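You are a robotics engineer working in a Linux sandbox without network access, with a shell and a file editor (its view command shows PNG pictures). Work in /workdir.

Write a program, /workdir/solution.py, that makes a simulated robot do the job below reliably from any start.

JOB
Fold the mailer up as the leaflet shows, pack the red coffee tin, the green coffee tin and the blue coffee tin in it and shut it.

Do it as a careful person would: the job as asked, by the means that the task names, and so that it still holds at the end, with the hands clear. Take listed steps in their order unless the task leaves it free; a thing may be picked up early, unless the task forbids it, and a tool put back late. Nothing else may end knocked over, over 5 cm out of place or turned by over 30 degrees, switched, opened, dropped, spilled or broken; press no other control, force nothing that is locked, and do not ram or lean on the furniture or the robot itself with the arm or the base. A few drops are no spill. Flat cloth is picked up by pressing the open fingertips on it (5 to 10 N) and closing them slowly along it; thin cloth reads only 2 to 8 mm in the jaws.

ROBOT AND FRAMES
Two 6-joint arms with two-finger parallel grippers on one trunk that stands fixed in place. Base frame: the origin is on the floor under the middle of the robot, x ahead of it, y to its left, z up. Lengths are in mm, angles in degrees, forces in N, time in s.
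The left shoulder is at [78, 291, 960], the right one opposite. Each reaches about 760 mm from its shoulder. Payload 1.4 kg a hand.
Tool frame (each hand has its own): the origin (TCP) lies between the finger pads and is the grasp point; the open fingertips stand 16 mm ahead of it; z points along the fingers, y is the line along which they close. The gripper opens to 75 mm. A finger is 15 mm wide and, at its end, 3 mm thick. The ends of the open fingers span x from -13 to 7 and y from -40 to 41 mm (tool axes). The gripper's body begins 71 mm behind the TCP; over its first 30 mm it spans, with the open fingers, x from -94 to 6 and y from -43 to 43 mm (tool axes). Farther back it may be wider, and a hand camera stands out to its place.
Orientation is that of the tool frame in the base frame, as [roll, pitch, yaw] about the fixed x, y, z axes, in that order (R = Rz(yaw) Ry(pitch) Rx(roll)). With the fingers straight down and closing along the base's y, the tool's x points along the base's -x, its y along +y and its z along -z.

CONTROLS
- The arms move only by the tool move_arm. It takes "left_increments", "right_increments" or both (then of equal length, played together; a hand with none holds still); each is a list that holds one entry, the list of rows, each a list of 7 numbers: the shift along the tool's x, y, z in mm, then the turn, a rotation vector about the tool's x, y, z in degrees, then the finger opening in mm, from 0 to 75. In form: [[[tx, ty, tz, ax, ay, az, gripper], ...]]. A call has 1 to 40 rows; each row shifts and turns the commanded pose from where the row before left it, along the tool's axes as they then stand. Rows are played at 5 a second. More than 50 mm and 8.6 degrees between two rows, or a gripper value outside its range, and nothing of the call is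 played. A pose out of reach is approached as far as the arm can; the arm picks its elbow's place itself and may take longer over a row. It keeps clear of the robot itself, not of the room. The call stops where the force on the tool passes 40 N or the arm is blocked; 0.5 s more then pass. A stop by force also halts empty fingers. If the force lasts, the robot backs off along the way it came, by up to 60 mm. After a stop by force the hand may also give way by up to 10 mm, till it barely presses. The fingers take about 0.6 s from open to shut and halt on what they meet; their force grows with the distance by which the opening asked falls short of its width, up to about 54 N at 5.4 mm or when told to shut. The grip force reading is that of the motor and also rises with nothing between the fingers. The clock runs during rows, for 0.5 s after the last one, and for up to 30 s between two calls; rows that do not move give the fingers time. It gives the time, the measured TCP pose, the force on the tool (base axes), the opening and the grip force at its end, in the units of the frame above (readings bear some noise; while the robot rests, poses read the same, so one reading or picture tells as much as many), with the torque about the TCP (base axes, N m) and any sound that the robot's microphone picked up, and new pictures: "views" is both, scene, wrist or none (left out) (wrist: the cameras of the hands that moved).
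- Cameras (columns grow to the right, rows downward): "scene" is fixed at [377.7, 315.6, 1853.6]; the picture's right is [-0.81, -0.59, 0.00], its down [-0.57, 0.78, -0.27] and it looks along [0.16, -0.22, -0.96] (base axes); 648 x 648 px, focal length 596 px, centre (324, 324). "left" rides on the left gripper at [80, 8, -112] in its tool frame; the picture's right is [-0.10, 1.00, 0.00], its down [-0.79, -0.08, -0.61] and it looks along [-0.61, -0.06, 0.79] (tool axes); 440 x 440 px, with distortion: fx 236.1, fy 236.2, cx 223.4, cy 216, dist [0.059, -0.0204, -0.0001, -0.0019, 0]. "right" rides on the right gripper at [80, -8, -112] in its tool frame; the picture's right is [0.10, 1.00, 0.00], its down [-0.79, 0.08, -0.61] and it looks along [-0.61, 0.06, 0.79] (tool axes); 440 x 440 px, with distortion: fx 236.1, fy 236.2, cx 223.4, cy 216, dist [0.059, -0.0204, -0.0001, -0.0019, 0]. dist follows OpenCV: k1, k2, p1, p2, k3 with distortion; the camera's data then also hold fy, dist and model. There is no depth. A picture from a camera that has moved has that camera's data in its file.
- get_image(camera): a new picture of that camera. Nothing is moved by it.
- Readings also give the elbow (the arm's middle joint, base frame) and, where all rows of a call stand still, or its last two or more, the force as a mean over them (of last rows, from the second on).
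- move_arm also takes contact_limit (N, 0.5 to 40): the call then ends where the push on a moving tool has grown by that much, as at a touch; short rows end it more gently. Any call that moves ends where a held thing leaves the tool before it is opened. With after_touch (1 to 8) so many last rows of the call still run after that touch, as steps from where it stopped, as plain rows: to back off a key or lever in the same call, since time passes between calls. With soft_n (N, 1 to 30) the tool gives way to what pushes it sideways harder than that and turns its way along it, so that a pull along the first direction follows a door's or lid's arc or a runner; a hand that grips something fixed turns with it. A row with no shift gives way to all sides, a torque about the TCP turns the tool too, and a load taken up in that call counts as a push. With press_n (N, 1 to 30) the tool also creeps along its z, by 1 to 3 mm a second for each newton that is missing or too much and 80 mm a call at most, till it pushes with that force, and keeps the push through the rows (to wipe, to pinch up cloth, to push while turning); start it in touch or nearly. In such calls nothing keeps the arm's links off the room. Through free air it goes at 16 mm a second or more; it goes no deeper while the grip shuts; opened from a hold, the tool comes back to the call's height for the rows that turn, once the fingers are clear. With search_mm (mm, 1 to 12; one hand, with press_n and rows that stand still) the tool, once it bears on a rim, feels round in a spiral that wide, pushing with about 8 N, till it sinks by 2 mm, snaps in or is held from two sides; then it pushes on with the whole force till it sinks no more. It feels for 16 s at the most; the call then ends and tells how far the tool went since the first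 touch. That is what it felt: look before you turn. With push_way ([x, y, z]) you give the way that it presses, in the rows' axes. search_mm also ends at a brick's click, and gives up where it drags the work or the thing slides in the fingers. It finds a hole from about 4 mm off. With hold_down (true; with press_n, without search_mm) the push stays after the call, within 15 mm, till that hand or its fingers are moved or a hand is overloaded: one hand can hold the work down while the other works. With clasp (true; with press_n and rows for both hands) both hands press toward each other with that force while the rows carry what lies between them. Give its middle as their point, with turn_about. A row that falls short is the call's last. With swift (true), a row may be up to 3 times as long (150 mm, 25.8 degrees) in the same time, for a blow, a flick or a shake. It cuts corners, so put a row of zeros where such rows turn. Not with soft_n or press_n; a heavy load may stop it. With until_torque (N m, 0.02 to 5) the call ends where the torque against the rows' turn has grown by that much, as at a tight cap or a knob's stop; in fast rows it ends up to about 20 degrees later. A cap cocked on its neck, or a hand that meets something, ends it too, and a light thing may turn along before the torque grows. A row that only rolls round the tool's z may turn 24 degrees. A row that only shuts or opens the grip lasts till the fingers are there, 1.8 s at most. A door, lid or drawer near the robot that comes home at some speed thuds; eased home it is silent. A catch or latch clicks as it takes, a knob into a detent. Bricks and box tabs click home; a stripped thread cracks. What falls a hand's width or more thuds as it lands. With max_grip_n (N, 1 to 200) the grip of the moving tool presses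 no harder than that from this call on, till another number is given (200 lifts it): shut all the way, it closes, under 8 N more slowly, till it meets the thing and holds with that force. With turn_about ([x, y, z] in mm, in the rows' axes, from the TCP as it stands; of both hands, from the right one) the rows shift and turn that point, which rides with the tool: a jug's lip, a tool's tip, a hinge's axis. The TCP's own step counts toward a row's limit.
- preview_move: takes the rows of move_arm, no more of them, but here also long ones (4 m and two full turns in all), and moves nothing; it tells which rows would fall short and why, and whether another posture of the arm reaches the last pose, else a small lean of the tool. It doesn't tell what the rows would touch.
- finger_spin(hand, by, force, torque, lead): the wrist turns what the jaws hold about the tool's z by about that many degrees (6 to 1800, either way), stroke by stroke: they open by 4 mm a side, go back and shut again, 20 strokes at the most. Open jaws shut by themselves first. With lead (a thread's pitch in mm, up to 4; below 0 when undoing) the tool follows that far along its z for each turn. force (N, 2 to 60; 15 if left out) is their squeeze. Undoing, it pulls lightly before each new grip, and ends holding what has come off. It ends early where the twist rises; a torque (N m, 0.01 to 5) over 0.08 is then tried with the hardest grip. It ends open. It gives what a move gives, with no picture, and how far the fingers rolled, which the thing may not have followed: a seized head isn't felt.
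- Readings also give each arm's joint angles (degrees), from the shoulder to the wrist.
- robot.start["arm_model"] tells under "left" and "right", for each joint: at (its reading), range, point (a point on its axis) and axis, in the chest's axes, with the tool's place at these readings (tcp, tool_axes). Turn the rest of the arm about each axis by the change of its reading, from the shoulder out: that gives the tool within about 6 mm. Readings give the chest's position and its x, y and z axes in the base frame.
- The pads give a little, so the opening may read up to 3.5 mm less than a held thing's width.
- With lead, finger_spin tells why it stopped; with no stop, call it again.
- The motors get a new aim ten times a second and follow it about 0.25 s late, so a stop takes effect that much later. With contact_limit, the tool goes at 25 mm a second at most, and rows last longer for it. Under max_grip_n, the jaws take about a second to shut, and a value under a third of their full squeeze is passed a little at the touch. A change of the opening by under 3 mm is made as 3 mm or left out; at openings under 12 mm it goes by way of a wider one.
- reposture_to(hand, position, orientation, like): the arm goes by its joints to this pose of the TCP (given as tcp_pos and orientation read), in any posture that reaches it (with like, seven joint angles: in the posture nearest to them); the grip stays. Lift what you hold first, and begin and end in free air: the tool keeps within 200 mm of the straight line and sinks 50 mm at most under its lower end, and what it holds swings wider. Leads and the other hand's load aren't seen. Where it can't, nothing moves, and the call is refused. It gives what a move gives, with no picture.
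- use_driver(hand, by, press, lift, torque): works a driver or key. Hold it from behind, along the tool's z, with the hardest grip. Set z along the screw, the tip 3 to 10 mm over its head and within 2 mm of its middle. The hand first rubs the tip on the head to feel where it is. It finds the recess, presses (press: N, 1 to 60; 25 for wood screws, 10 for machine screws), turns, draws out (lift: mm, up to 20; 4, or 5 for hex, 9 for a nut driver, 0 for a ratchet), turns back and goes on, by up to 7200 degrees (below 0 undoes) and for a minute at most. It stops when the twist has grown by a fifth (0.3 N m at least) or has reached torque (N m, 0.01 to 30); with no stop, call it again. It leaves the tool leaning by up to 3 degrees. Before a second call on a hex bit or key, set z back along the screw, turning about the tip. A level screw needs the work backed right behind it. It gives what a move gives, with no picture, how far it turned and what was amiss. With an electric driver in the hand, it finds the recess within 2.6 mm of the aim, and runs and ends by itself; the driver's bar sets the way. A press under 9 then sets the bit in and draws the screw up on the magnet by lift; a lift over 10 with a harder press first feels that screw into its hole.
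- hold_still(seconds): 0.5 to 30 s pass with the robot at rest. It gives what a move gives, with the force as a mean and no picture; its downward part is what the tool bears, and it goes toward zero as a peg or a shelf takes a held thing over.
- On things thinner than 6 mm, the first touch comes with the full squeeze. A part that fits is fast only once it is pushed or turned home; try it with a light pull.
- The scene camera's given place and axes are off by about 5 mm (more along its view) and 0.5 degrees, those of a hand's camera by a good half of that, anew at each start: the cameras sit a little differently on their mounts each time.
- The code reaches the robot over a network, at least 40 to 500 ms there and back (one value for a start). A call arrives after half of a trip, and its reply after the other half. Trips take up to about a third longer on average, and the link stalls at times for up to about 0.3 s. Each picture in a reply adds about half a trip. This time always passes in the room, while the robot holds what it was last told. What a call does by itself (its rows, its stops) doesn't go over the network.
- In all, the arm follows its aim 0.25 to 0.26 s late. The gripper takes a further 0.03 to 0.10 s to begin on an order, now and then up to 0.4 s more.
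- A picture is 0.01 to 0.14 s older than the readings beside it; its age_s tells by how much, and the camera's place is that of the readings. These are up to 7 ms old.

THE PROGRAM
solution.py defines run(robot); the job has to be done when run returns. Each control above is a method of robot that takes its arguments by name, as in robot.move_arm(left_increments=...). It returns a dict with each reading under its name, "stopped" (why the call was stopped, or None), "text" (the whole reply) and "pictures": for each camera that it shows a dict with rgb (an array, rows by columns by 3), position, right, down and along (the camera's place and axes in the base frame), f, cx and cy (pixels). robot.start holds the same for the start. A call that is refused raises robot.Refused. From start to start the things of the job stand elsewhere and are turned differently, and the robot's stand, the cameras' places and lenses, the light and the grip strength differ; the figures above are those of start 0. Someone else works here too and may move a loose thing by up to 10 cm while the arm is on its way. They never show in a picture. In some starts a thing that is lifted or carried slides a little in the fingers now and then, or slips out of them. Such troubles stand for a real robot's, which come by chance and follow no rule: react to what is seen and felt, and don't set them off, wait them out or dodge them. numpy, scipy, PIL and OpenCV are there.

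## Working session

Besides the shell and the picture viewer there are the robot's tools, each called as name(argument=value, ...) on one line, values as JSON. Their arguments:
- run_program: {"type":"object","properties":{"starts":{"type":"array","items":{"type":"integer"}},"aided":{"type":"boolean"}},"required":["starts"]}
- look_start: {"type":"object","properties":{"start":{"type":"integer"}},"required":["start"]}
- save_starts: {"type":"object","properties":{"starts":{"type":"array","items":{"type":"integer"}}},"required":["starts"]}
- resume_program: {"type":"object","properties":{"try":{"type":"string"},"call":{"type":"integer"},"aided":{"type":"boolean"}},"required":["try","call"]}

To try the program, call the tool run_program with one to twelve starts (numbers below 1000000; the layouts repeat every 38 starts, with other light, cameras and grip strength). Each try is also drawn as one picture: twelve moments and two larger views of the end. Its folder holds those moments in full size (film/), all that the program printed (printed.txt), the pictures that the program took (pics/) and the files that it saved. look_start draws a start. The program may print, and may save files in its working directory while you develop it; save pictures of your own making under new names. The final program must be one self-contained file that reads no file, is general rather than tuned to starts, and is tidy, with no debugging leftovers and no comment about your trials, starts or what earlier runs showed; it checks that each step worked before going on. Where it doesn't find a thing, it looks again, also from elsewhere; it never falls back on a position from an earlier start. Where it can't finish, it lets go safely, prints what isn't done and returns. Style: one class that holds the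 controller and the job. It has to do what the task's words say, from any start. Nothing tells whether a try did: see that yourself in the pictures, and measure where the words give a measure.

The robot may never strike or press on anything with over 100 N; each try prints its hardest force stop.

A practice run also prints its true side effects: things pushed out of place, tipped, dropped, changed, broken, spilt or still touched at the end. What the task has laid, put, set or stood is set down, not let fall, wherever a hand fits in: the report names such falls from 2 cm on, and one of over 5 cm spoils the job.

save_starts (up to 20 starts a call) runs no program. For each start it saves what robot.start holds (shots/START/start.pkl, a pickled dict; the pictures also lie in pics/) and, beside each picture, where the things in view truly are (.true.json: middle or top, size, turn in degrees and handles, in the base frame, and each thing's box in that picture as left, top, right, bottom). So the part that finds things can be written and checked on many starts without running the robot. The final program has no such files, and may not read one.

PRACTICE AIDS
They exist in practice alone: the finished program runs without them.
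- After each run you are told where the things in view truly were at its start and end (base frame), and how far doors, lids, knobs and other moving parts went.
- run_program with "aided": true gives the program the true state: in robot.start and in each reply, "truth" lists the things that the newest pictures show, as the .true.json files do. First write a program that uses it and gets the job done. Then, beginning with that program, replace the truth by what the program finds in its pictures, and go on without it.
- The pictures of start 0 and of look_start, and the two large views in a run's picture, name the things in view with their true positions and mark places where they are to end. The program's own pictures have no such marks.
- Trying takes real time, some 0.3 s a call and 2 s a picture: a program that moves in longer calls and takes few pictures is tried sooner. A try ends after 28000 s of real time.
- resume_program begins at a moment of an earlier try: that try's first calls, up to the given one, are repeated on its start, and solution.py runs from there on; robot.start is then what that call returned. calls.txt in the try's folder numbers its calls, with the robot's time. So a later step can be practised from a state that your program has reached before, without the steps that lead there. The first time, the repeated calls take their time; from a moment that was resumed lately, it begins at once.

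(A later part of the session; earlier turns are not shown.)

```bash
cd /workdir && cat p/f_look.py
```

```text
    # ------------------------------------------------------------ looking

    def snap(self, camera='scene'):
        return with_layers(self.robot.get_image(camera=camera)['pictures'][camera])

    def hand_camera(self, hand, picture):
        """The true pose of the hand's camera for a picture taken at the last reading."""
        return (tool_at(hand, self.true_joints(hand)) @ inv(self.reading(hand))
                @ camera_pose(picture) @ self.mounts[hand])

    def find_blank(self):
        """Finds the flat blank anywhere on the table, with the scene camera as it is given."""
        for azimuths in (PARKS, (70,), (20,)):
            self.park(azimuths)
            self.picture = self.snap()
            self.camera = camera_pose(self.picture)
            middle = on_table(400, 120, -90)
            self.place = middle @ search_place(self.picture, inv(middle) @ self.camera, {}, 300, range(-90, 91, 2), 3.)
            if self.fit_scene_camera() > 200:
                return
        raise LookupError('the mailer was not found')

    def fit_scene_camera(self):
        """Sets the scene camera by the flat blank, whose place is taken as known."""
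        view = inv(self.place) @ self.camera
        view = inv(search_place(self.picture, view, {}, 40, range(-4, 5))) @ view
        view, _, agree = fit_camera(self.picture, view, (10, 10, 10, .5, .5, .5))
        self.camera = self.place @ view
        return agree

    def viewpoints(self, hand, count=12):
        """Tool poses, as unlike each other as can be, from which the hand's camera sees the blank."""
        rng, found = np.random.default_rng(0), []
        for _ in range(4000):
            R = axes([*rng.normal(0, .5, 2), -1], rng.normal(size=3))
            sight = R @ unit([-.3, 0, .95])
            eye = [*rng.uniform(-70, 70, 2), 0] + 40 * Y - sight * rng.uniform(220, 360)
            T = pose(eye - R @ [80, 0, -112], R)
            if sight[2] < -.65 and 75 < T[2, 3] < 210 and self.reach(hand, self.place @ T) > 15:
                found.append(T)
        found = [T for T in found[:400] if self.keep_off(carry(self.place @ T, hand_points(hand, 75))).min() > 45
                 and carry(T, hand_points(hand, 75))[:, 2].min() > 60]
        q = np.array([joints(hand, self.place @ T) for T in found]) * [2, 1, 1, 1, 1, .6]
        chosen = [0]
        while len(chosen) < min(count, len(found)):
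            chosen.append(norm(q[:, None] - q[chosen], axis=-1).min(1).argmax())
        return [found[i] for i in sorted(chosen, key=lambda i: q[i, 5])]

    def study_blank(self, hand):
        """Pictures of the blank from the hand, each with the joint angles and the camera's mount."""
        shots = []
        for T in self.viewpoints(hand):
            try:
                self.travel({hand: T}, 75, 45, rest=1, views='wrist')
            except RuntimeError as trouble:
                print(f'looking at the blank: {trouble}')
                self.park()
                continue
            picture = with_layers(self.reply['pictures'][hand])
            shots.append((picture, self.true_joints(hand) - self.offsets[hand],
                          inv(self.reading(hand)) @ camera_pose(picture), self.width(hand)))
        return shots

    def fit_arms(self, shots):
        """Finds the joints' offsets, the cameras' mounts and the blank's place from such pictures."""
        spread = np.r_[20, 20, 3, [2, 2, 2, 2, 2, 4, 2, 2, 3, .3, .3, .3] * 2]
        x, fingers = np.zeros(27), []

        def parts(x, hand):
            own = x[3 + 12 * HANDS.index(hand):]
            return self.place @ pose([x[0], x[1], 0], rot(Z, x[2])), own[:6], motion(own[6:12])

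        def predicted(x, hand, q, mount):
            place, offsets, error = parts(x, hand)
            return inv(place) @ tool_at(hand, q + offsets) @ mount @ error

        for hand in HANDS:
            tips = []
            for picture, _, mount, width in shots[hand]:
                ends = np.array([[5.3, s * (width / 2 + 1.8), 12.4] for s in (1, -1)])
                pixels = [find_fingertip(picture, p) for p in project(picture, mount, ends)]
                if all(p is not None for p in pixels):
                    tips.append((picture, mount, ends, np.array(pixels)))
            fingers.append(tips)
        for rough in (True, False):
            seen = []
            for hand in HANDS:
                for picture, q, mount, _ in shots[hand]:
                    view = predicted(x, hand, q, mount)
                    if rough:
                        view = inv(search_place(picture, view, {}, 50, range(-9, 10))) @ view
                    view, covariance, agree = fit_camera(picture, view, (30, 30, 30, 8, 8, 8))
                    if agree > 100:
                        weight = np.linalg.cholesky(inv(2 * covariance + np.diag([.3] * 3 + [.01] * 3))).T
                        seen.append((hand, q, mount, view, weight))

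            def misfits(x):
                views = [w @ twist(inv(predicted(x, hand, q, mount)) @ view) for hand, q, mount, view, w in seen]
                ends = [np.median([(pixels - project(picture, mount @ parts(x, hand)[2], ends)).ravel()
                                   for picture, mount, ends, pixels in tips], 0) / .4
                        for hand, tips in zip(HANDS, fingers) if tips]
                return np.concatenate(views + ends + [x / spread])

            x = least_squares(misfits, x, x_scale=spread, loss='soft_l1', diff_step=None, max_nfev=25).x
        good = Counter(hand for hand, q, mount, view, _ in seen
                       if norm(carry(view @ inv(mount), TIP) - carry(predicted(x, hand, q, mount) @ inv(mount), TIP)) < 4)
        place = parts(x, 'left')[0]
        for hand in HANDS:
            _, offsets, self.mounts[hand] = parts(x, hand)
            self.target[hand] = tool_at(hand, joints(hand, self.target[hand]) + offsets - self.offsets[hand])
            self.offsets[hand] = offsets
        self.place = place
        return min(good[hand] for hand in HANDS)

    def calibrate(self):
        """Brings the arms and all three cameras into one frame, by looking at the flat blank."""
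        for _ in range(4):
            self.find_blank()
            self.leaflet = find_leaflet(self.picture, self.camera)
            self.find_tins(self.picture, self.camera)
            before, shots = place_of(self.place), {}
            for hand in HANDS:
                self.park()
                shots[hand] = self.study_blank(hand)
            self.look()
            if norm((place_of(self.place) - before) * [1, 1, 4]) < 3 and self.fit_arms(shots) >= 5:
                self.fit_scene_camera()
                self.leaflet = find_leaflet(self.picture, self.camera)
                self.nearest = self.place[0, 3] - 70
                return
        raise LookupError('the arms could not be calibrated')

    def find_tins(self, picture, camera):
        """Updates the tins that this picture shows, and finds their board while they stand in a row."""
        lids = [lid for lid in find_lids(picture, camera, *WORKTOP, BOARD_HEIGHT + TIN_HEIGHT, 3) if lid[0] > .9]
        if len(lids) == 3 and not self.locked():
            places = np.array([place for _, place, _ in lids])
            _, extent, (along, across) = np.linalg.svd(places - places.mean(0))
            if abs(extent[0] - 134) < 8 and extent[1] < 5 or self.board is None:
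                self.board = np.array([places.mean(0) + a * along + b * across
                                       for a, b in ((145, 55), (145, -55), (-145, -55), (-145, 55))])
        named = []
        for _, place, (r, g, b) in sorted(lids, key=lambda lid: -np.ptp(lid[2])):
            likeness = {'red': r - g - .1, 'green': g - max(r, b) + .05, 'blue': b - g}
            colour = max((c for c in COLOURS if c not in named), key=likeness.get)
            named.append(colour)
            self.note_tin(colour, np.r_[place, TABLE + BOARD_HEIGHT + TIN_HEIGHT], camera)

    def level_at(self, point):
        """The height over the table of what a tin rests on there."""
        if self.in_mailer(carry(inv(self.place), point)):
            return 2 * HALF_CARD
        return BOARD_HEIGHT * (self.board is not None and outside(self.board, point[:2]) < 0)

    def note_tin(self, colour, top, camera):
        """Notes a tin whose top was found as if it stood on the board.

        One that has fallen into the mailer counts as loose, so long as there is hope of setting it right.
        """
        top = top + (top - camera[:3, 3]) * (BOARD_HEIGHT - self.level_at(top)) / (camera[2, 3] - top[2])
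        local = carry(inv(self.place), top)
        self.tins.pop(colour, None)
        placed = self.packed.pop(colour, None) is not None or self.attempts[f'pack the {colour} tin'] > 4
        if placed and self.in_mailer(local):
            self.packed[colour] = local[:2]
        else:
            self.tins[colour] = top

    def search_tins(self, colour):
        """Looks for a tin that has fallen over or is hidden, from above and then with the hands' cameras."""
        def found(picture, camera):
            self.find_tins(picture, camera)
            if colour not in {**self.tins, **self.packed}:
                score, top, _ = find_fallen(picture, camera, colour)
                if score > .35:
                    self.note_tin(colour, top, camera)
            self.check(colour not in self.packed, f'the {colour} tin is left as it fell into the mailer')
            return colour in self.tins

        if found(self.picture, self.camera):
            return
        for hand in HANDS[::-1]:
            for azimuth in (15, -15, -45):
                T = tool_at(hand, np.array([-SIDE[hand] * azimuth, 15, 75, 85, 0, 0.]))
                self.travel({hand: inv(self.place) @ T}, 75, rest=1, views='wrist')
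                picture = self.reply['pictures'][hand]
                if found(picture, self.hand_camera(hand, picture)):
                    return self.park()
            self.park()
        raise LookupError(f'the {colour} tin was not found')

    def sight_tin(self, hand, colour):
        """Corrects a tin's place by the picture from the hand above it, and gives the way to its lid."""
        picture, top = self.reply['pictures'][hand], self.tins.pop(colour)
        camera, level = self.hand_camera(hand, picture), self.level_at(top)
        score, seen, lid = fit_tin(picture, camera, top[:2], level, colour)
        if lid[2] or score < .45:
            xs, ys = top[:2, None] + np.arange(-62, 62.1)
            (score, place, _), = find_lids(picture, camera, xs, ys, level + TIN_HEIGHT, 1)
            seen, lid = np.r_[place, TABLE + level + TIN_HEIGHT], Z
            self.check(score > .7 and norm(place - top[:2]) < 30, f'the {colour} tin is not where it was')
        self.tins[colour] = seen
        return lid @ self.place[:3, :3]

    def locked(self):
        return [hand for hand in HANDS if self.fold[f'{hand} inner'] > 85 and self.fold[f'{hand} wall'] > 84]

    def lid_lowered(self):
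        return len(self.packed) == len(COLOURS) and self.fold['lid'] > 22

    def in_mailer(self, point):
        return len(self.locked()) == 2 and abs(point[0]) < 100 and abs(point[1]) < 66

    def expect(self, angles, doubt, others=()):
        """Notes what a step should leave of these creases, and the doubt about them and others."""
        self.fold.update(angles)
        self.doubt.update(dict.fromkeys(angles, doubt), **dict(others))

    def usual_doubt(self):
        """The creases that may have been nudged since the last look."""
        doubt = {'lid': 4} if self.locked() else {}
        for wall in ('front', 'back'):
            if self.fold[wall] > 30 and not self.locked():
                doubt[wall] = 6
            for hand in HANDS:
                if self.fold[wall] > 30 and f'{hand} raised' not in self.done:
                    doubt[f'{hand} {wall} ear'] = 10
        return doubt

    def look(self):
        """Parks the arms and finds the mailer's place and creases, and the tins."""
        doubt = {name: d for name, d in {**self.usual_doubt(), **self.doubt}.items() if d}
        self.fold.update({name: 0. for name, least in SLIGHT.items() if self.fold[name] < least})
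        fits = []
        for azimuths, reach in ((PARKS, 120), ((70,), 240), ((20,), 240)):
            self.park(azimuths)
            self.picture = self.snap()
            for other in [{}] + self.maybe:
                *fit, score = fit_mailer(self.picture, self.camera, self.place, {**self.fold, **other}, doubt, reach)
                fits.append((*fit, score - 4 * bool(other)))
            place, fold, agree, _ = max(fits, key=lambda fit: fit[3])
            if agree > .5:
                break
            doubt = {name: max(d, 20) for name, d in doubt.items()}
        if agree < .4:
            raise LookupError('the mailer was lost from sight')
        self.place, self.fold, self.doubt, self.maybe = place, fold, {}, []
        for ear in EARS:
            if fold[ear] > 62 and ear not in self.done:   # one that doesn't show plainly is folded once more
                self.done.add(ear)
                seen, unseen = (evidence(self.picture, inv(place) @ self.camera, {**fold, ear: a}, 2)[0]
                                for a in (fold[ear], 25))
                fold[ear] = fold[ear] if seen > unseen + 3 else -60
        if not self.lid_lowered():
            self.find_tins(self.picture, self.camera)
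        if joints('left', self.target['left'])[0] < 0:
            self.park()

    def confirm(self):
        """Makes sure that the mailer still lies where it was last seen."""
        if self.rehearsal is None:
            picture, view = self.snap(), inv(self.place) @ self.camera
            moved = search_place(picture, view, self.fold, 110, range(-20, 21, 4))
            here, there = (evidence(picture, inv(T) @ view, self.fold, 3)[0] for T in (np.eye(4), moved))
            self.check(there < here + 25 or norm(place_of(moved) * [1, 1, 2]) < 7, 'the mailer has been moved')

    # ------------------------------------------------------------ where the mailer lies for each step

    def rehearse(self):
        """Runs through the steps without moving, and notes each one's poses and the room it takes."""
        kept = {k: getattr(self, k).copy() for k in ('target', 'grip', 'fold', 'doubt', 'maybe', 'done')}
        self.fold = dict.fromkeys(self.fold, 0.)
        for name, act, _ in self.steps()[len(EDGES):]:
            self.rehearsal, points = [], [mark_points(panel_frames(self.fold))]
            if act.func == self.pack:
                self.travel({'right': pose([*SPOTS[act.args[0]], 100], along_jaws('right', 20, 0, 10))}, 68)
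            else:
                act()
            for hand, start, end, grip in self.rehearsal:
                whole = twist(inv(start) @ end)
                points += [carry(start @ motion(whole * t), hand_points(hand, round(grip)))
                           for t in np.linspace(1, 0, 1 + int(norm(whole[:3]) / 12))]
            points = np.concatenate(points)
            points = points[np.argsort(points[:, 2])]
            points = points[np.unique(np.round(points[:, :2] / 10), axis=0, return_index=True)[1]]
            poses = {hand: np.array([r[2] for r in self.rehearsal if r[0] == hand]) for hand in HANDS}
            self.stages[name] = poses, points[points[:, 2] < 110]
        self.__dict__.update(kept, rehearsal=None)

    def stage_margins(self, name, places):
        """For each place of the mailer, the least margin of the arms and of the room in this step."""
        poses, points = self.stages[name]
        frames = np.array([on_table(*p) for p in places])
        margins = np.min([self.reach(hand, frames[:, None] @ T).min(1) for hand, T in poses.items() if len(T)], 0)
        margins = np.minimum(margins, places[:, 0] - self.nearest + 25)
        for i in np.nonzero(margins > -15)[0]:
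            margins[i] = min(margins[i], self.keep_off(carry(frames[i], points)).min())
        return margins

    def choose_station(self, name):
        """Where to move the mailer for this step, or None if it lies well enough."""
        here, order = place_of(self.place), list(self.stages)
        name = name if name in order else order[0]
        margin = self.stage_margins(name, here[None])[0]
        if margin >= 12:
            return None
        score = np.minimum(self.stage_margins(name, STATIONS), 28)
        if score.max() < margin + 7:
            return None
        near = np.nonzero(score > max(score.max() - 10, margin + 5))[0]
        value, last = score[near] - .02 * norm((STATIONS[near] - here) * [1, 1, 2], axis=1), score[near]
        for later in order[order.index(name) + 1:][:7]:
            last = np.minimum(last, self.stage_margins(later, STATIONS[near]))
            value += .3 * np.clip(last, 0, 24)
        outline = mark_points(panel_frames(self.fold))

        def free(a, b):
            places = np.linspace(a, b, 1 + int(norm((b - a) * [1, 1, 4]) / 8))
            return self.keep_off(np.array([carry(on_table(*p), outline) for p in places])).min()

        for station in STATIONS[near[np.argsort(-value)]]:
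            if free(here, station) >= min(12, free(here, here) - 1, free(station, station) - 1):
                return station
        detours = [here + [dx, dy, 0] for dy in (30, 60, 90) for dx in (0, -30)]
        best = STATIONS[near[value.argmax()]]
        return max(detours, key=lambda via: min(free(here, via), free(via, best), 10))
```

```bash
cd /workdir && sed -n 1,340p p/g_steps.py
```

```text
    # ------------------------------------------------------------ holding and pushing the mailer

    def pin(self, hand, approach, R, force):
        """Sets the shut fingers on the last point of the approach and leans on it."""
        spot = tip_at(approach[-1], R)
        self.travel({hand: tip_at(approach[0], R)})
        self.confirm()
        self.go({hand: [tip_at(p, R) for p in approach[1:-1]] + [shift(0, 0, 11) @ spot]})
        self.go({hand: [spot, Way(spot, 0, -force * Z)]}, step=4, rest=1)

    def unpin(self, hand, *shifts):
        T = self.aim(hand)
        self.go({hand: [T, shift(0, 0, 8) @ T]}, step=6)
        self.go({hand: [shift(*s) @ T for s in shifts]})

    def clear_table(self, hand):
        """Raises a fingertip that is felt to touch the table, and gives by how much."""
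        T, by = self.aim(hand), 0
        while self.rehearsal is None and self.load(hand)[0][2] > 3.5 and by < 7:
            by += 2.5
            self.go({hand: [shift(0, 0, by) @ T]}, rest=1)
        return by

    def pin_floor(self, hand, out, force):
        x = SIDE[hand] * out
        self.pin(hand, [(x, -25, 130), (x, 0, 70), (x, 5, 3)], along_jaws(hand, 33, 15), force)

    def unpin_floor(self, hand):
        self.unpin(hand, (0, -5, 67), (0, -30, 127), (SIDE[hand] * 100, -45, 150))

    def hold_front(self, hand):
        """Takes the front wall of the finished tray by its faces and leans on it."""
        T = tip_at([SIDE[hand] * 50, -66.5, 47], along_jaws(hand, 45))
        self.travel({hand: T @ shift(0, 0, -70)}, 30)
        self.confirm()
        self.go({hand: [T]}, step=15, rest=1)
        self.go({hand: [Way(grip=0)]}, rest=4, max_grip_n=28)
        self.check(self.width(hand) > 1, 'the front wall was missed')
        self.go({hand: [Way(T, 0, -16 * Z)]}, step=4)

    def release_front(self, hand):
        T = self.aim(hand)
        self.go({hand: [T, Way(T, 26), T, T, T @ shift(0, 0, -60), shift(SIDE[hand] * 70, 0, 10) @ T @ shift(0, 0, -90)]},
                step=20, max_grip_n=200)

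    def drag(self, moves):
        """Takes the mailer through these moves with a fingertip on each flat side panel."""
        places = [self.place @ D for D in (moves[0], moves[len(moves) // 2], moves[-1])]

        def way(spot):
            return unit(carry(moves[-1], spot) - spot)

        def hold(hand, spot, turn, lean, spin):
            azimuth = joints(hand, places[1] @ pose(spot, axes(-Z, X)))[0]
            T = tip_at(spot, leaning(azimuth - place_of(self.place)[2] + turn, lean, spin))
            room = min(self.room(hand, shift(0, 0, z) @ T, 0, 30, place)
                       for place, z in zip(places + places[::2], (0, 0, 0, 90, 90)))
            dig = digging(hand, self.place @ T, self.place[:3, :3] @ way(spot))
            cost = 14 * max(dig - .2, 0) + 3 * max(-dig - .4, 0) + abs(np.array([lean, turn, spin, spot[1]])) @ [.08, .03, .01, .03]
            return min(room, 18) - cost, T

        holds = {hand: max((hold(hand, np.array([SIDE[hand] * 145, y, 3.]), turn, lean, spin)
                            for y in (0, -45) for lean in (0, 12, 25, 38) for turn in (0, -40, 40, -80, 80)
                            for spin in (0, -60, 60)), key=lambda h: h[0])[1] for hand in HANDS}
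        self.travel({hand: shift(0, 0, 90) @ T for hand, T in holds.items()})
        self.confirm()
        self.go({hand: [shift(0, 0, 11) @ T] for hand, T in holds.items()})
        self.go({hand: [T, Way(T, 0, -11 * Z)] for hand, T in holds.items()}, step=4, rest=1)
        push = {hand: 6 * way(carry(T, TIP)) - 11 * Z for hand, T in holds.items()}
        for D in moves[1:] + moves[-1:]:
            self.go({hand: [Way(D @ T, 0, push[hand])] for hand, T in holds.items()}, step=8, rest=1)
            lag = {hand: (carry(D @ T, TIP) - carry(self.now(hand), TIP)) * [1, 1, 0] for hand, T in holds.items()}
            for hand in HANDS:
                change = .2 * lag[hand] + .5 * (self.load(hand)[0][2] - 11) * Z
                push[hand] = np.clip(push[hand] + change, [-11, -11, -20], [11, 11, -6])
            if max(map(norm, lag.values())) > 28:
                break
        ends = {hand: pose(-lag[hand]) @ D @ T for hand, T in holds.items()}
        self.go({hand: [Way(T, 0, -11 * Z), T, shift(0, 0, 12) @ T] for hand, T in ends.items()}, step=6)
        self.go({hand: [shift(0, 0, 90) @ T] for hand, T in ends.items()})
        return D

    def slide(self, moves):
        """Takes the mailer through these moves by its front wall."""
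        places = [self.place @ D for D in (moves[0], moves[len(moves) // 2], moves[-1])]

        def hold(hand, out, lean):
            T = tip_at([SIDE[hand] * out, -66.5, 45], along_jaws(hand, lean))
            room = min(self.room(hand, shift(0, 0, z) @ T, 30, 35, place) for place in places for z in (0, 60))
            return min(room, 16) - .05 * abs(lean - 15) - .05 * abs(out), hand, T

        _, hand, T = max((hold(h, out, lean) for h in HANDS for out in (-45, 45, 65) for lean in (0, 15, 30, 45)),
                         key=lambda h: h[0])
        aside = shift(0, -55 * cos(self.fold['front']), 0)
        self.travel({hand: shift(0, 0, 60) @ aside @ T}, 30)
        self.confirm()
        self.go({hand: [aside @ T, T]}, step=15, rest=1)
        self.go({hand: [Way(grip=0)]}, rest=4, max_grip_n=20)
        self.go({hand: [D @ T for D in moves]}, step=12, rest=2)
        T = moves[-1] @ T
        self.go({hand: [Way(T, 30), T, T, shift(0, 0, 60) @ T]}, step=20, max_grip_n=200)
        return moves[-1]

    def bring_to_station(self, name):
        """Moves the mailer to where the arms have reach and room for this step."""
        for _ in range(4):
            station = self.choose_station(name)
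            if station is None:
                return
            here = place_of(self.place)
            count = 2 + int((norm((station - here)[:2]) + 2.5 * abs(station - here)[2]) / 25)
            moves = [inv(self.place) @ on_table(*(here + (station - here) * t)) for t in np.linspace(0, 1, count)]
            self.place = self.place @ (self.slide if self.fold['front'] > 70 else self.drag)(moves)
            self.look()

    # ------------------------------------------------------------ folding the tray

    def lift_edge(self, name):
        """Bends a flat panel up a little: one finger pins its crease while the other rolls its edge up."""
        panel, roll = PANELS[name], 39 if 'inner' in name else 42
        out, axis = panel.out, np.cross(panel.out, Z)
        edge = np.array([*EDGES[name], 0.]) + (0, 9, -9)[self.attempt % 3] * axis
        length = dot(edge - panel.hinge, out)
        grip = min(length + (11, 8)[self.attempt % 2], 75)

        def hold(hand, across, ahead):
            R = rot(axis, -5) @ axes(-across * sin(ahead) - Z * cos(ahead), across)
            inner = np.array([np.interp(ahead, [-10, -5, 5, 10], [-1, 2.5, 2.5, 6]),
                              -np.sign(R[:, 1] @ out) * grip / 2, 14])
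            T = tip_at(edge + 7 * out, R, inner * [1, -1, 1])
            rolled = about(edge - (grip - 7) * out, axis, roll + 5) @ shift(*-7 * out) @ T
            room = min(self.room(hand, A, grip, 45) for A in (T, shift(0, 0, 70) @ T, rolled, shift(0, 0, 40) @ rolled))
            return min(room, 12) - .2 * abs(ahead) + .001 * self.reach(hand, self.place @ T), hand, T, inner

        _, hand, T, inner = max((hold(h, across, ahead) for h in HANDS for across in (axis, -axis)
                                 for ahead in range(-30, 31, 5)), key=lambda h: h[0])
        outer = inner * [1, -1, 1]
        self.travel({hand: shift(0, 0, 70) @ T}, grip)
        self.confirm()
        self.go({hand: [shift(0, 0, 10) @ T]}, rest=1)
        self.go({hand: [T, Way(T, grip, -8 * Z, outer)]}, step=3, rest=1)
        for _ in range(4):
            T = self.now(hand)
            self.go({hand: [Way(about(carry(T, outer), axis, .7) @ T, grip, -22 * Z - 3 * out, inner)]}, step=5, rest=1)
            force, torque = self.load(hand)
            if 1000 * dot(torque, axis) < -grip / 7 * max(force[2], 1):
                break
        self.go({hand: [Way(shift(*-3.5 * out) @ self.aim(hand), 0, -22 * Z - 5 * out, inner)]}, rest=6, max_grip_n=12)
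        self.check(self.width(hand) > length - 8, 'the edge was missed')
        inner = inner * [1, self.width(hand) / grip, 1]
        pivot = np.r_[carry(self.now(hand), inner)[:2], carry(self.aim(hand), inner)[2]]
        T = tip_at(pivot, self.now(hand)[:3, :3], inner)
        self.expect({name: 14}, 4)
        self.go({hand: [Way(about(pivot, axis, a) @ T, 0, -23 * Z - 4 * out, inner) for a in (0, .7, 1.4, 2.2, 3.5, 5, roll)]},
                turn=2.5, rest=1)
        held, T = self.width(hand) > length - 10, self.aim(hand)
        self.go({hand: [Way(T, 0, -12 * Z, inner), Way(T, grip), T, shift(0, 0, 6) @ T]}, step=12, rest=1)
        self.go({hand: [shift(0, 0, 40) @ T]}, max_grip_n=200)
        if not held:
            self.expect({name: 0}, 8)
        self.check(held, 'the edge slipped from the fingers')
        self.done.add(name)

    def behind_back(self, angle, out, radius=None):
        """The left fingertip behind the back wall, or behind the lid that hangs on it."""
        radius = radius or np.interp(angle, [40, 90, 120, 143], [134, 150, 145, 120])
        R = across_jaws('left', np.interp(angle, [30, 90, 130], [52, 40, 30]),
                        np.interp(angle, [15, 45, 80], [25, 15, 0]), np.interp(angle, [90, 150], [0, 10]))
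        return tip_at([-out, 66.5 + radius * cos(angle), 1.5 + radius * sin(angle)], R)

    def raise_back(self):
        """Gets a finger under the lid by its lifted wing and swings the back wall up."""
        low = np.array([2.5, 39, 14])

        def wedge(angle, out):
            R = rot(X, max(angle - 10, 0) / 2) @ across_jaws('left', 66, 22)
            return Way(tip_at([-out, 66.5 + 134 * cos(angle), 1.5 + 134 * sin(angle)], R, low), 75)

        flat = self.fold['back'] < 18
        self.done.discard('left wing')
        self.travel({'left': wedge(15, 180).pose if flat else self.behind_back(15, 180)}, 75 * flat)
        self.pin('right', [(75, -25, 110), (75, -25, 3)], across_jaws('right', 50, 30), 22)
        self.expect({'back': 56}, 30, {'left wing': 6})
        if flat:
            self.go({'left': [wedge(4, 170), wedge(.6, 162)]}, step=8, rest=1)
            self.go({'left': [wedge(.6, 140), wedge(1, 115), wedge(5, 105), wedge(8, 95)]}, step=8)
            self.go({'left': [wedge(a, 95) for a in np.linspace(8, 78, 7)[1:]]}, step=12)
            self.go({'left': [wedge(55, 95), wedge(32, 100), wedge(28, 175)]}, step=15)
        self.go({'left': [Way(grip=0), self.behind_back(10, 175), self.behind_back(4, 165)]}, rest=1)
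        sweep = [self.behind_back(a, 105 if a < 40 else 88) for a in np.linspace(4, 108, 10)]
        self.go({'left': sweep}, step=13, rest=1)
        self.go({'left': sweep[:2:-1] + [self.behind_back(38, 200)]}, step=20)
        self.unpin('right', (70, 0, 50))

    def crease_back(self):
        """Presses the back wall far over, so that it stays upright when let go."""
        start = min(self.fold['back'] - 17, 40)
        self.travel({'left': self.behind_back(start, 200)})
        self.pin('right', [(143, -35, 80), (143, -35, 3)], across_jaws('right', 45, 10), 24)
        self.expect({'back': 84}, 20)
        self.expect({'lid': 1}, 0)
        self.expect({'left back ear': -31, 'right back ear': -31}, 15)
        self.go({'left': [self.behind_back(a, 88) for a in np.linspace(start, 143, 11)]}, step=14, rest=1)
        self.go({'left': [self.behind_back(a, 88, r) for a, r in ((146, 90), (143, 62), (140, 52))]}, step=12, rest=1)
        for a, force in ((150, 10), (160, 18), (163, 26)):
            push = force * np.array([0, -sin(a), cos(a)])
            self.go({'left': [Way(self.behind_back(a - 5, 88, 52), 0, push)]}, step=6, rest=2)
        self.go({'left': [self.behind_back(a, 88, 52) for a in np.linspace(150, 60, 9)]
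                 + [self.behind_back(40, 88, 70), self.behind_back(40, 200, 75)]}, step=15)
        self.unpin('right', (60, 0, 110))

    def raise_front(self):
        """Lifts the front wall by its edge and presses it far over."""
        higher = (1, 3, 0)[self.attempt % 3]

        def arc(angle, radius, wall=0, inward=0, onward=0):
            T = tip_at([79, -66.5 - radius * cos(angle), 1.5 + radius * sin(angle) + higher * (angle < 20)],
                       along_jaws('right', 27, np.interp(angle, [60, 120], [22, 10])))
            return Way(T, 0, rot(X, -wall) @ [0, inward, onward])

        self.travel({'right': shift(0, 0, 100) @ arc(2, 75).pose})
        self.pin('left', [(-55, -5, 110), (-55, 20, 40), (-55, 22, 3)], along_jaws('left', 27, 16), 25)
        self.done.discard('front')
        self.expect({'front': 90}, 40)
        self.expect({'left front ear': -38, 'right front ear': -38}, 20)
        self.go({'right': [arc(8, 74), arc(2, 72)]}, step=20, rest=1)
        higher += self.clear_table('right')
        self.go({'right': [arc(2, 61), arc(2, 60, 13, 5)]}, step=5, rest=1)
        self.go({'right': [arc(12, 59, 22, 5, 3), arc(25, 57, 35, 4, 4.5)]}, step=5, rest=1)
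        self.go({'right': [arc(40, 54, 48, 2, 4.5), arc(55, 51, 62, 1, 4.5), arc(70, 50, 75, 0, 4.5),
                           arc(85, 50, 90, 0, 4.5)] + [arc(a, 50, a, 0, 5) for a in (100, 115, 130)]}, step=8, rest=1)
        for a, force in ((145, 10), (155, 18), (163, 25)):
            self.go({'right': [arc(a - 3, 50, a, 0, force)]}, step=6, rest=2)
        self.go({'right': [arc(a, 50) for a in (150, 130, 110, 90, 70, 60)] + [shift(0, -10, 70) @ arc(60, 50).pose]},
                step=15)
        self.unpin('left', (0, -15, 70), (-30, -40, 130))

    def fold_ear(self, hand, wall):
        """Swings an ear far in, so that it stays square when let go."""
        s, f = SIDE[hand], 1 if wall == 'back' else -1
        hinge, flat, inward = np.array([105 * s, 67.3 * f, 23.5]), s * X, -f * Y

        def arc(a):
            R = (across_jaws(hand, np.interp(a, [40, 160], [58, 50]), np.interp(a, [40, 160], [25, 52]))
                 if wall == 'back' else along_jaws(hand, 45, np.interp(a, [60, 160], [5, -12])))
            return tip_at(hinge + 42 * (flat * cos(a) + inward * sin(a)) + 4 * (flat * sin(a) - inward * cos(a)), R)

        behind = self.place @ tip_at([s * 120, f * 138, 24], arc(0)[:3, :3])
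        room = min(self.reach(hand, behind), self.keep_off(carry(behind, hand_points(hand, 0))).min())
        far = self.rehearsal is None and (room > 8 or self.attempt > 0 or self.fold[f'{hand} {wall} ear'] < -52)
        start, x, y = (-62, 120, 138) if far else (-32, 140, 120 if wall == 'back' else 127)
        path = ([(215, 0, 90), (205, y - 15, 45), (185, y, 24), (x, y, 24)] if wall == 'back' else
                [(x, -y, 100), (x, -y, 24)])
        path = [tip_at([s * x, y, z], arc(0)[:3, :3]) for x, y, z in path]
        self.travel({hand: path[0]})
        self.pin_floor(OTHER[hand], 40, 18)
        self.expect({f'{hand} {wall} ear': 86}, 40)
        self.go({hand: path[1:]})
        self.go({hand: [arc(a) for a in np.linspace(start, 172, 14)]}, step=14, rest=1)
        self.go({hand: [arc(a) for a in np.linspace(172, 65, 5)[1:]] + [shift(s * 50, -f * 10, 70) @ arc(65)]}, step=20)
        self.unpin_floor(OTHER[hand])

    def square_wall(self, wall):
        """Nudges a wall upright again that its ears have pushed outward."""
        f, x = (1, 92) if wall == 'back' else (-1, 65)
        R = across_jaws('right', 58) if wall == 'back' else along_jaws('right', 35, 15)
        path = [tip_at([x, f * (73.5 + 44 * cos(a)), 1.5 + 44 * sin(a)], R) for a in (60, 85, 105)]
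        path = ([tip_at([205, 0, 110], R), tip_at([205, 100, 50], R)] if wall == 'back' else
                [shift(0, 0, 60) @ path[0]]) + path
        self.travel({'right': path[0]})
        self.pin_floor('left', 50, 18)
        self.expect({wall: 89}, 8)
        self.go({'right': path[1:] + path[-2::-1]}, step=15)
        self.unpin_floor('left')
        self.done.add(f'square {wall}')

    def push_wing_back(self, hand):
        """Pushes a wing, or the lid that leans in with it, out of the side panel's way."""
        def at(y):
            return tip_at([SIDE[hand] * 138, y, 135], across_jaws(hand, 50, 0, 10))

        depth = 92 if self.fold[f'{hand} wing'] > 10 else 57
        self.travel({hand: at(5)})
        self.pin_floor(OTHER[hand], 35 if self.locked() else 50, 22)
        self.expect({f'{hand} wing': 0}, 10 * (depth > 60))
        self.go({hand: [at(30), at(depth)]}, step=10, rest=2)
        self.go({hand: [at(30), shift(SIDE[hand] * 20, 0, 0) @ at(5)]}, step=20)

    def crease_top(self, hand):
        """Raises a side panel, clamps its inner crease straight and bends the stiffer crease next to that."""
        s, higher = SIDE[hand], (0, 2, -1)[self.attempt % 3]

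        def rise(a, radius, lean, pitch=0, inward=0, onward=0):
            T = tip_at([s * (108.3 + radius * cos(a)), -22, 1.5 + radius * sin(a) + higher * (a < 10)],
                       across_jaws(hand, lean) @ rot(Y, -pitch))
            return Way(T, 0, rot(Y, -s * (a + 8)) @ [-s * inward, 0, onward])

        def held(wall, top=0, back=0):
            crease = [s * (108.3 + 62 * cos(wall)), -45, 1.5 + 62 * sin(wall)]
            return tip_at(crease, across_jaws(hand, 90 - wall - top) @ rot(Y, -6)) @ shift(0, 0, -back)

        self.travel({hand: shift(0, 0, 70) @ rise(0, 142, 28).pose})
        self.go({hand: [rise(4, 142, 28), rise(1, 140, 28)]}, step=15, rest=1)
        higher += self.clear_table(hand)
        self.go({hand: [rise(1, 130, 28), rise(1, 129, 28, 0, 3)]}, step=5, rest=1)
        self.go({hand: [rise(8, 127, 30, 0, 3, 1), rise(16, 124, 36, 0, 3, 1.5), rise(28, 119, 44, 0, 2, 1.5)]}, step=7)
        self.go({hand: [rise(42, 112, 52), rise(55, 106, 54), rise(68, 94, 54, 8), rise(78, 84, 55, 16),
                        rise(88, 79, 55, 22)]}, step=12, rest=1)
        self.go({hand: [rise(60, 95, 54, 10), rise(30, 115, 52), rise(30, 155, 48), Way(held(47, 0, 90), 75)]}, step=20)
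        self.go({hand: [held(47, 0, 40), Way(held(47, 0, 12), 50), Way(held(47), 30)]}, step=10, rest=1)
        self.go({hand: [Way(grip=0)]}, rest=4, max_grip_n=36)
        self.check(self.width(hand) > 1, 'the side panel was missed')
        self.go({hand: [held(47 - 11 * t, 70 * t) for t in np.linspace(0, 1, 11)[1:]]}, turn=4, rest=2)
        self.done.add(f'{hand} top')
        self.go({hand: [held(38, 55), held(40, 40)]}, turn=5)
        self.go({hand: [Way(grip=45), Way(grip=45), held(40, 40, 95)]}, step=20, max_grip_n=200)

    def roll_side(self, hand):
        """Raises a side wall, rolls its inner wall over the ears and presses the tabs home."""
        s, upper = SIDE[hand], np.sign(across_jaws(hand, 50)[2, 1])

        def tool(x, z, lean, pitch, grip, force=np.zeros(3)):
            at = np.array([2.5, upper * (grip / 2 + 1.4), 13])
            return Way(tip_at([s * x, -22, z], across_jaws(hand, lean) @ rot(Y, -pitch), at), grip, force, at)

        def rise(a, grip=50):
            """The upper finger behind the inner wall's crease, and the lower one under the outer wall."""
            return tool(108.3 + 79 * cos(a), 1.5 + 79 * sin(a), 55, np.interp(a, [40, 90], [10, 22]), grip)

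        def roll(a, radius=42, force=0):
            """One finger pushes the inner wall round while the other backs the outer wall."""
            x = 108.3 - 6.8 * sin(a / 2) - radius * sin(a) + 3 * cos(a)
            z = 64.6 + 6.8 * cos(a / 2) + radius * cos(a) + 3 * sin(a)
            low, backing = np.interp(a, [90, 120, 150, 180], [42, 38, 28, 22.6]), np.interp(a, [75, 110], [116, 111.5])
            lean = min(angle_of(z - low, backing - x), 55)
            grip = min(max((backing - x) / cos(lean), (z - 56) / sin(max(lean, 1))) - 2.8, 75)
            return tool(x, z, lean, 22, grip, force * np.array([-s * max(cos(a - 18), 0), 0, -sin(a - 18)]))

        self.push_wing_back(hand)
```

```bash
cd /workdir && sed -n 341,662p p/g_steps.py
```

```text
        self.done = self.done - {'square back', 'square front', f'{hand} inner'} | {f'{hand} raised'}
        self.expect({f'{hand} wall': 50, f'{hand} top': 20, f'{hand} inner': 20}, 20)
        self.maybe = [{f'{hand} {k}': a for k, a in state.items()} for state in
                      (LOCKED, {'wall': 55, 'top': 45, 'inner': 55}, {'wall': 0, 'top': 0, 'inner': 0})]
        if f'{hand} top' not in self.done:
            self.crease_top(hand)
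        self.travel({hand: rise(42).pose @ shift(0, 0, -75)}, 50, 12)
        self.go({hand: [rise(42), rise(55), rise(70), rise(85), rise(93, 40)]}, step=12, rest=1)
        self.go({hand: [roll(a, 13, 4) for a in (55, 70, 85)]}, step=4, rest=1)
        self.go({hand: [roll(100, 13, 5), roll(115, 13, 5), roll(130, 14, 5)]}, step=4, rest=1)
        self.check(self.now(hand)[2, 3] < self.aim(hand)[2, 3] + 15, 'the fingers are caught on the side wall')
        clicks, T = self.clicks, shift(0, 0, 8) @ roll(180).pose
        rocked = about(np.array([s * 111, 0, 30]), Y, s * 11) @ T
        self.go({hand: [roll(140, 24, 2), roll(150, 36), roll(160)]}, step=5, rest=1)
        self.go({hand: [Way(T, 0)]}, step=6, rest=5, max_grip_n=28)
        for _ in range(4):
            if self.width(hand) > 10.5:
                self.go({hand: [rocked, rocked, rocked, T]}, turn=2.5, rest=2, max_grip_n=28)
        self.go({hand: [T]}, rest=2, max_grip_n=14)
        for force in (20, 26):
            if self.clicks == clicks:
                self.go({hand: [Way(T, 0, -force * Z)]}, step=4, rest=3)
        self.go({hand: [shift(0, 0, -4) @ T]}, step=4)
        if self.clicks > clicks or self.rehearsal is not None:
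            self.expect({'front': 89.3, 'back': 89.3, **{f'{hand} {k}': a for k, a in LOCKED.items()}}, 0)
            self.maybe = []
        else:
            self.go({hand: [roll(a) for a in (160, 140, 120, 100)]}, step=8, max_grip_n=200)
        self.go({hand: [Way(grip=75 if self.maybe else 34)]}, rest=1, max_grip_n=200)
        T = self.aim(hand)
        self.go({hand: [T @ shift(0, 0, -55), shift(s * 30, -25, 45) @ T @ shift(0, 0, -55)]}, step=20)
        self.unpin_floor(OTHER[hand])

    # ------------------------------------------------------------ packing

    def opening_at(self, point):
        return 68 if self.in_mailer(point) else 75

    def best_grasp(self, hand, middle, lean, turns, colour):
        """The room and the pose of the best grasp of a tin, of those with these azimuths."""
        def rated(turn):
            T = pose(middle, leaning(turn, lean))
            room = min(self.room(hand, shift(0, 0, z) @ T, self.opening_at(middle), 12, but=colour) for z in (0, 85))
            return min(room, 12) - .02 * abs(turn - np.mean(turns)), T

        return max(map(rated, turns), key=lambda grasp: grasp[0])

    def table_grasp(self, hand, middle, lean, colour):
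        ahead = joints(hand, self.place @ pose(middle, axes(-Z, X)))[0] - place_of(self.place)[2]
        return self.best_grasp(hand, middle, lean, ahead + np.arange(-60, 61, 15), colour)

    def set_aside(self, hand, height, lean, colour):
        """The pose at which the hand sets a tin down on free table beside the mailer."""
        spots = [np.array([x, self.place[1, 3] - SIDE[hand] * y, TABLE]) for y in range(210, 451, 40)
                 for x in np.arange(max(self.nearest, 310), 520, 35)]
        grasps = [self.table_grasp(hand, carry(inv(self.place), p) + height * Z, lean, colour)
                  for p in spots if self.keep_off(p, colour) > TIN_RADIUS + 15]
        self.check(grasps, 'there is no room to set the tin down')
        best = self.place[:3, 3] * [0, 1, 1] + [380, -SIDE[hand] * 280, 0]
        return max(grasps, key=lambda grasp: grasp[0] - .02 * norm(carry(self.place, grasp[1][:3, 3]) - best))[1]

    def plan_carry(self, colour):
        """The hand, and the poses at which it takes an upright tin and sets it down.

        A tin that is too far off to go straight into the mailer is first brought nearer.
        """
        middle = carry(inv(self.place), self.tins[colour]) - (TIN_HEIGHT / 2 - 7) * Z
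        hand = 'right' if middle[0] > -60 else 'left'
        spots = np.array([(x, y) for x in range(-56, 57, 4) for y in range(-17, 11, 3)])
        spot = max(spots, key=lambda p: min([57] + [norm(p - other) for other in self.packed.values()])
                   - .1 * norm(p - SPOTS[colour]))

        def inside(lean):
            return self.best_grasp(hand, np.r_[spot, TIN_HEIGHT / 2 + 9] + 3 * SIDE[hand] * X, lean,
                                   90 + 90 * SIDE[hand] + np.arange(-20, 21, 5), colour)

        takes = [(lean, *self.table_grasp(hand, middle, lean, colour)) for lean in range(0, 51, 5)]
        plans = [(min(room, there) - .05 * lean, take, put)
                 for lean, room, take in takes if room > 0 and lean <= 35 for there, put in [inside(lean)]]
        room, take, put = max(plans, key=lambda plan: plan[0], default=(-1, None, None))
        if room > 1:
            return hand, take, put
        lean, room, take = max(takes, key=lambda t: t[1] - .15 * t[0])
        self.check(room > -3, f'the {colour} tin is out of reach')
        return hand, take, self.set_aside(hand, TIN_HEIGHT / 2 + 6, lean, colour)

    def plan_righting(self, hand, colour, lid):
        """The poses at which the hand takes a tin that lies on its side and sets it down nearly upright.

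        Where the wrist cannot turn it that far, the tin is first laid down in a better place.
        """
        middle, plans = carry(inv(self.place), self.tins[colour]) - TIN_RADIUS * Z, []
        for lean in range(-30, 51, 5):
            room, take = self.table_grasp(hand, middle, lean, colour)
            plans.append((min(room, 5) - 2, room, take, lean, 0))
            for side in range(0, 360, 90):
                turns = angle_of(lid[1], lid[0]) + side + np.arange(-12, 13, 6)
                room, take = self.best_grasp(hand, middle, lean, turns, colour)
                turn = np.clip(lean + 75 * cos(side), -25, 47) - lean
                turn *= abs(turn) > 54
                plans.append((min(room, 5) + .05 * abs(turn) - .005 * abs(lean), room, take, lean, turn))
        _, room, take, lean, turn = max(plans, key=lambda plan: plan[0])
        self.check(room > -3, f'the {colour} tin is out of reach')
        return take, self.set_aside(hand, TIN_HEIGHT / 2 * sin(abs(turn)) + TIN_RADIUS * cos(turn), lean + turn, colour)

    def pack(self, colour):
        """Carries a tin into the mailer, or to where it is easier to take."""
        if colour not in self.tins:
            self.search_tins(colour)
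        hand, take, put = self.plan_carry(colour)
        self.travel({hand: shift(0, 0, 40) @ take @ shift(0, 0, -40)}, 75, rest=1, views='wrist')
        lid, grip = self.sight_tin(hand, colour), self.opening_at(take[:3, 3])
        if lid[2] > .5:
            take[:3, 3] = carry(inv(self.place), self.tins[colour]) - (TIN_HEIGHT / 2 - 7) * Z
        else:
            take, put = self.plan_righting(hand, colour, lid)
            self.travel({hand: shift(0, 0, 70) @ take}, 75)
        self.go({hand: [Way(shift(0, 0, 70) @ take, grip), shift(0, 0, 25) @ take, take]}, step=15, rest=2)
        self.go({hand: [Way(grip=0)]}, rest=6, max_grip_n=30)
        width = self.width(hand)
        self.check((49 if lid[2] > .5 else 31) < width < 61, f'the {colour} tin was missed')
        del self.tins[colour]
        self.held = np.array([(TIN_RADIUS * cos(a), TIN_RADIUS * sin(a), z - TIN_HEIGHT / 2 - 7)
                              for a in range(0, 360, 45) for z in (0, TIN_HEIGHT)]) @ take[:3, :3]
        self.go({hand: [shift(0, 0, 33) @ take, shift(0, 0, 80) @ take]}, step=15, holding=True)
        self.travel({hand: shift(0, 0, 85) @ put}, None, holding=True)
        self.check(self.width(hand) > width - 6, f'the {colour} tin was lost')
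        self.go({hand: [shift(0, 0, 14) @ put, shift(0, 0, 5) @ put]}, step=15, rest=1, holding=True)
        self.go({hand: [put]}, step=3, rest=2, holding=True)
        self.check(self.width(hand) > width - 6, f'the {colour} tin was lost')
        if self.in_mailer(put[:3, 3]):
            self.packed[colour] = self.now(hand)[:2, 3]
        self.held = NOTHING
        self.go({hand: [Way(grip=self.opening_at(put[:3, 3]))]}, rest=3, max_grip_n=200)
        self.go({hand: [shift(0, 0, 75) @ put]})

    # ------------------------------------------------------------ shutting

    def lid_frame(self, angle=None):
        """What takes a point of the upright lid to its place at this angle, or as the lid stands."""
        return about(np.array([0, 66.5, 64.5]), X, self.fold['lid'] if angle is None else angle)

    def fold_wing(self, hand):
        """Takes a wing by its faces and turns it in, then pushes it far over."""
        s, lid = SIDE[hand], self.lid_frame()
        hinge, finger = np.array([97.2 * s, 67.5, 132]), np.sign(along_jaws(hand, 0)[1, 1])
        start = np.clip(self.fold[f'{hand} wing'], 0, 70)

        def out(a):
            return np.array([s * cos(a), -sin(a), 0])

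        def held(a):
            return lid @ tip_at(hinge + 30 * out(a), along_jaws(hand, 58, 0, a))

        def pushed(a, force=3.5):
            grip = np.interp(a, [75, 100], [10, 30])
            at = np.array([2.5, finger * (grip / 2 + 1.4), 14])
            spot = hinge + np.interp(a, [75, 105], [32, 42]) * out(a) + 3 * out(a - 90) + [0, np.interp(a, [100, 160], [0, 6]), -4]
            return Way(lid @ tip_at(spot, along_jaws(hand, 58, 0, np.interp(a, [75, 130], [70, 80])), at),
                       grip, force * out(a + 90), at)

        self.travel({hand: held(start) @ shift(0, 0, -50)}, 50)
        self.hold_front(OTHER[hand])
        self.expect({f'{hand} wing': 50}, 25)
        self.go({hand: [held(start)]}, step=20, rest=1)
        self.go({hand: [Way(grip=0)]}, rest=5, max_grip_n=20)
        self.check(self.width(hand) > 1, 'the wing was missed')
        self.go({hand: [held(a) for a in np.linspace(start, 70, 8)]}, rest=1)
        self.go({hand: [pushed(a) for a in np.linspace(80, 172, 12)]}, step=10, rest=2, max_grip_n=200)
        self.expect({f'{hand} wing': 91}, 0 if f'{hand} wing folded' in self.done else 4)
        self.maybe = [] if f'{hand} wing folded' in self.done else [{f'{hand} wing': a} for a in (10, 35, 55)]
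        self.done.add(f'{hand} wing folded')
        last = pushed(100).pose
        self.go({hand: [pushed(a, 0) for a in np.linspace(154, 100, 4)]
                 + [shift(s * 12, -8, 0) @ last, shift(s * 25, -55, 25) @ last]}, step=20)
        self.travel({hand: tip_at([s * 215, -65, 150], along_jaws(hand, 20))})
        self.release_front(OTHER[hand])

    def fold_tuck(self):
        """Takes the tuck flap by its faces and rolls it over."""
        hinge, lid, start = np.array([0, 66.5, 191.5]), self.fold['lid'], np.clip(self.fold['tuck'], 0, 50)
        upright = tip_at(hinge + [62, 0, 30], axes([-cos(35), 0, -sin(35)], -Z))

        def held(tuck, lid):
            return self.lid_frame(lid) @ about(hinge, X, tuck) @ upright

        self.travel({'right': held(start, lid) @ shift(0, 0, -70)}, 50)
        self.hold_front('left')
        self.expect({'tuck': 50}, 25, {'lid': 8})
        self.go({'right': [held(start, lid)]}, step=20, rest=1)
        self.go({'right': [Way(grip=0)]}, rest=5, max_grip_n=25)
        self.check(self.width('right') > 1, 'the tuck flap was missed')
        self.go({'right': [held(start + (70 - start) * t, lid * (1 - t)) for t in np.linspace(.1, 1, 10)]
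                 + [held(85, -5), held(95, -12), held(103, -18)]}, rest=1)
        self.go({'right': [held(90, -10), held(70, 0), held(52, 3)]}, rest=1)
        self.go({'right': [Way(grip=36), Way(grip=36), held(52, 3) @ shift(0, 0, -55)]}, max_grip_n=200)
        self.release_front('left')

    def shut_lid(self):
        """Bends the tuck flap in with one finger, brings the lid down with the other and presses it home."""
        hinge, finger = np.array([35, 66.5, 64.5]), np.sign(along_jaws('right', 0)[1, 1])

        def out(a):
            return np.array([0, -sin(a), cos(a)])

        def wedged(lid, tuck, ahead, gap, force=0, off=3):
            spot = hinge + 127 * out(lid) + 45 * out(lid + tuck) + off * out(lid + tuck - 90)
            grip = (3 + gap - dot(spot - hinge, out(lid - 90))) / cos(lid - ahead) - 2.8
            at = np.array([2.5, -finger * (grip / 2 + 1.4), 14])
            return Way(tip_at(spot, along_jaws('right', 20, ahead), at), grip, -force * out(lid), at)

        def pressed(lid, ahead=5, grip=75, force=0):
            at = np.array([2.5, finger * (grip / 2 + 1.4), 14])
            return Way(tip_at(hinge + 96 * out(lid) + 3 * out(lid - 90), along_jaws('right', 20, ahead), at),
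                       grip, force * out(lid + 90), at)

        lid, upright = (self.fold['lid'], False) if self.lid_lowered() else (0, True)
        bends = [(1, 50, 12, 14, 0), (4, 56, 11, 12, 3), (8, 72, 9, 10, 5), (12, 92, 7, 7, 5), (15, 106, 5, 3, 5),
                 (17, 119, 3, -1, 5)]
        gain = np.interp(lid, [35, 55], [1, .2])
        bends = [wedged(lid + gain * a, tuck, lid + gain * a + ahead - a, gap, force)
                 for a, tuck, ahead, gap, force in bends if upright or tuck > min(self.fold['tuck'], 100) - 16]
        first = (pressed(50) if lid > 66 else
                 wedged(lid + 1, 50 if upright else min(self.fold['tuck'], 100), lid + 14, 14, 0, 22 if upright else 14))
        self.travel({'right': shift(70, 0, 10) @ first.pose}, first.grip)
        if upright:
            self.hold_front('left')
        else:
            self.confirm()
        self.expect({'lid': 42, 'tuck': 70}, 8)
        self.maybe = [{'lid': 2, 'tuck': 55}, {'lid': 66, 'tuck': 105}, SHUT]
        self.go({'right': [first]})
        if lid <= 66:
            self.go({'right': bends}, step=6, rest=1)
            if upright:
                self.release_front('left')
            for angles, force in (((28, 40), 4), ((50, 58), 3), ((63, 68), 2)):
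                if angles[0] > lid + 15 * gain:
                    self.go({'right': [wedged(a, 119, a - 14, -1, force) for a in angles]}, step=5.5, turn=4, rest=1)
            self.go({'right': [pressed(70, 40, 44, 3), pressed(72, 25, 52, 4)]}, step=5, turn=4)
        self.go({'right': [pressed(74, force=4)]}, step=5, turn=4, rest=1)
        self.go({'right': [pressed(a, force=5) for a in (78, 84, 88)]}, step=5, rest=1)
        if carry(self.now('right'), pressed(88).at)[2] < 82:
            self.go({'right': [pressed(89, force=14)]}, step=5, rest=3)
        if carry(self.now('right'), pressed(88).at)[2] < 73:
            self.expect(SHUT, 4)
            self.maybe = [{'lid': 45, 'tuck': 65}, {'left wing': 0}, {'right wing': 0}]
        self.go({'right': [pressed(89), pressed(80), pressed(50), shift(120, 0, 60) @ pressed(50).pose]}, step=8)

    # ------------------------------------------------------------ the job

    def steps(self):
        """The steps in their order, each with how it is done and how it is seen to be done."""
        steps = []

        def add(name, is_done, *act):
            steps.append((name, partial(*act), is_done))

        def past(crease, least):
            return lambda: self.fold[crease] > least

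        def lifted(name):
            corners = carry(panel_frames(self.fold)[NAMES.index(name)], PANELS[name].outline)
            return name in self.done or corners[:, 2].max() > 25

        def squared(wall):
            return self.locked() or f'square {wall}' in self.done and self.fold[wall] > 84

        for name in EDGES:
            add(f'lift the {name} edge', partial(lifted, name), self.lift_edge, name)
        add('raise the back wall', past('back', 42), self.raise_back)
        add('crease the back wall', past('back', 68), self.crease_back)
        add('raise the front wall', past('front', 68), self.raise_front)
        for hand in HANDS[::-1]:
            for wall in ('back', 'front'):
                add(f'fold the {hand} {wall} ear', past(f'{hand} {wall} ear', 62), self.fold_ear, hand, wall)
        for wall in ('back', 'front'):
            add(f'square the {wall} wall', partial(squared, wall), self.square_wall, wall)
        for hand in HANDS[::-1]:
            add(f'lock the {hand} side', lambda hand=hand: hand in self.locked(), self.roll_side, hand)
        for colour in COLOURS:
            add(f'pack the {colour} tin', lambda colour=colour: colour in self.packed, self.pack, colour)
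        for hand in HANDS:
            add(f'fold the {hand} wing', past(f'{hand} wing', 74), self.fold_wing, hand)
        add('fold the tuck flap', past('tuck', 35), self.fold_tuck)
        add('shut the lid', past('lid', 80), self.shut_lid)
        return steps

    def undone(self):
        return [(name, act) for name, act, is_done in self.steps() if not is_done()]

    def see_to(self, name, act):
        """Makes one attempt at a step, and looks at what has come of it."""
        self.attempt = self.attempts[name]
        self.attempts[name] += 1
        if self.attempt == TRIES or self.lid_lowered() and act.func != self.shut_lid:
            raise LookupError(f'could not {name}')
        try:
            self.bring_to_station(name)
            act()
        except RuntimeError as trouble:
            print(f'{name}: {trouble}')
            self.let_go()
            if self.fold['back'] > 30:
                wings = {f'{hand} wing': 12 if self.fold[f'{hand} wing'] > 60 else 5 for hand in HANDS}
                self.doubt = {'lid': 3, 'tuck': 3, **wings, **self.doubt}
        self.look()

    def work(self):
        try:
            self.calibrate()
            self.rehearse()
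            while self.undone():
                self.see_to(*self.undone()[0])
            print('The mailer is folded, packed and shut.')
        except (LookupError, RuntimeError, self.robot.Refused) as trouble:
            self.let_go()
            print(f'Stopped: {trouble}. Not done: {", ".join(name for name, _ in self.undone())}.')


def run(robot):
    Packer(robot).work()
```

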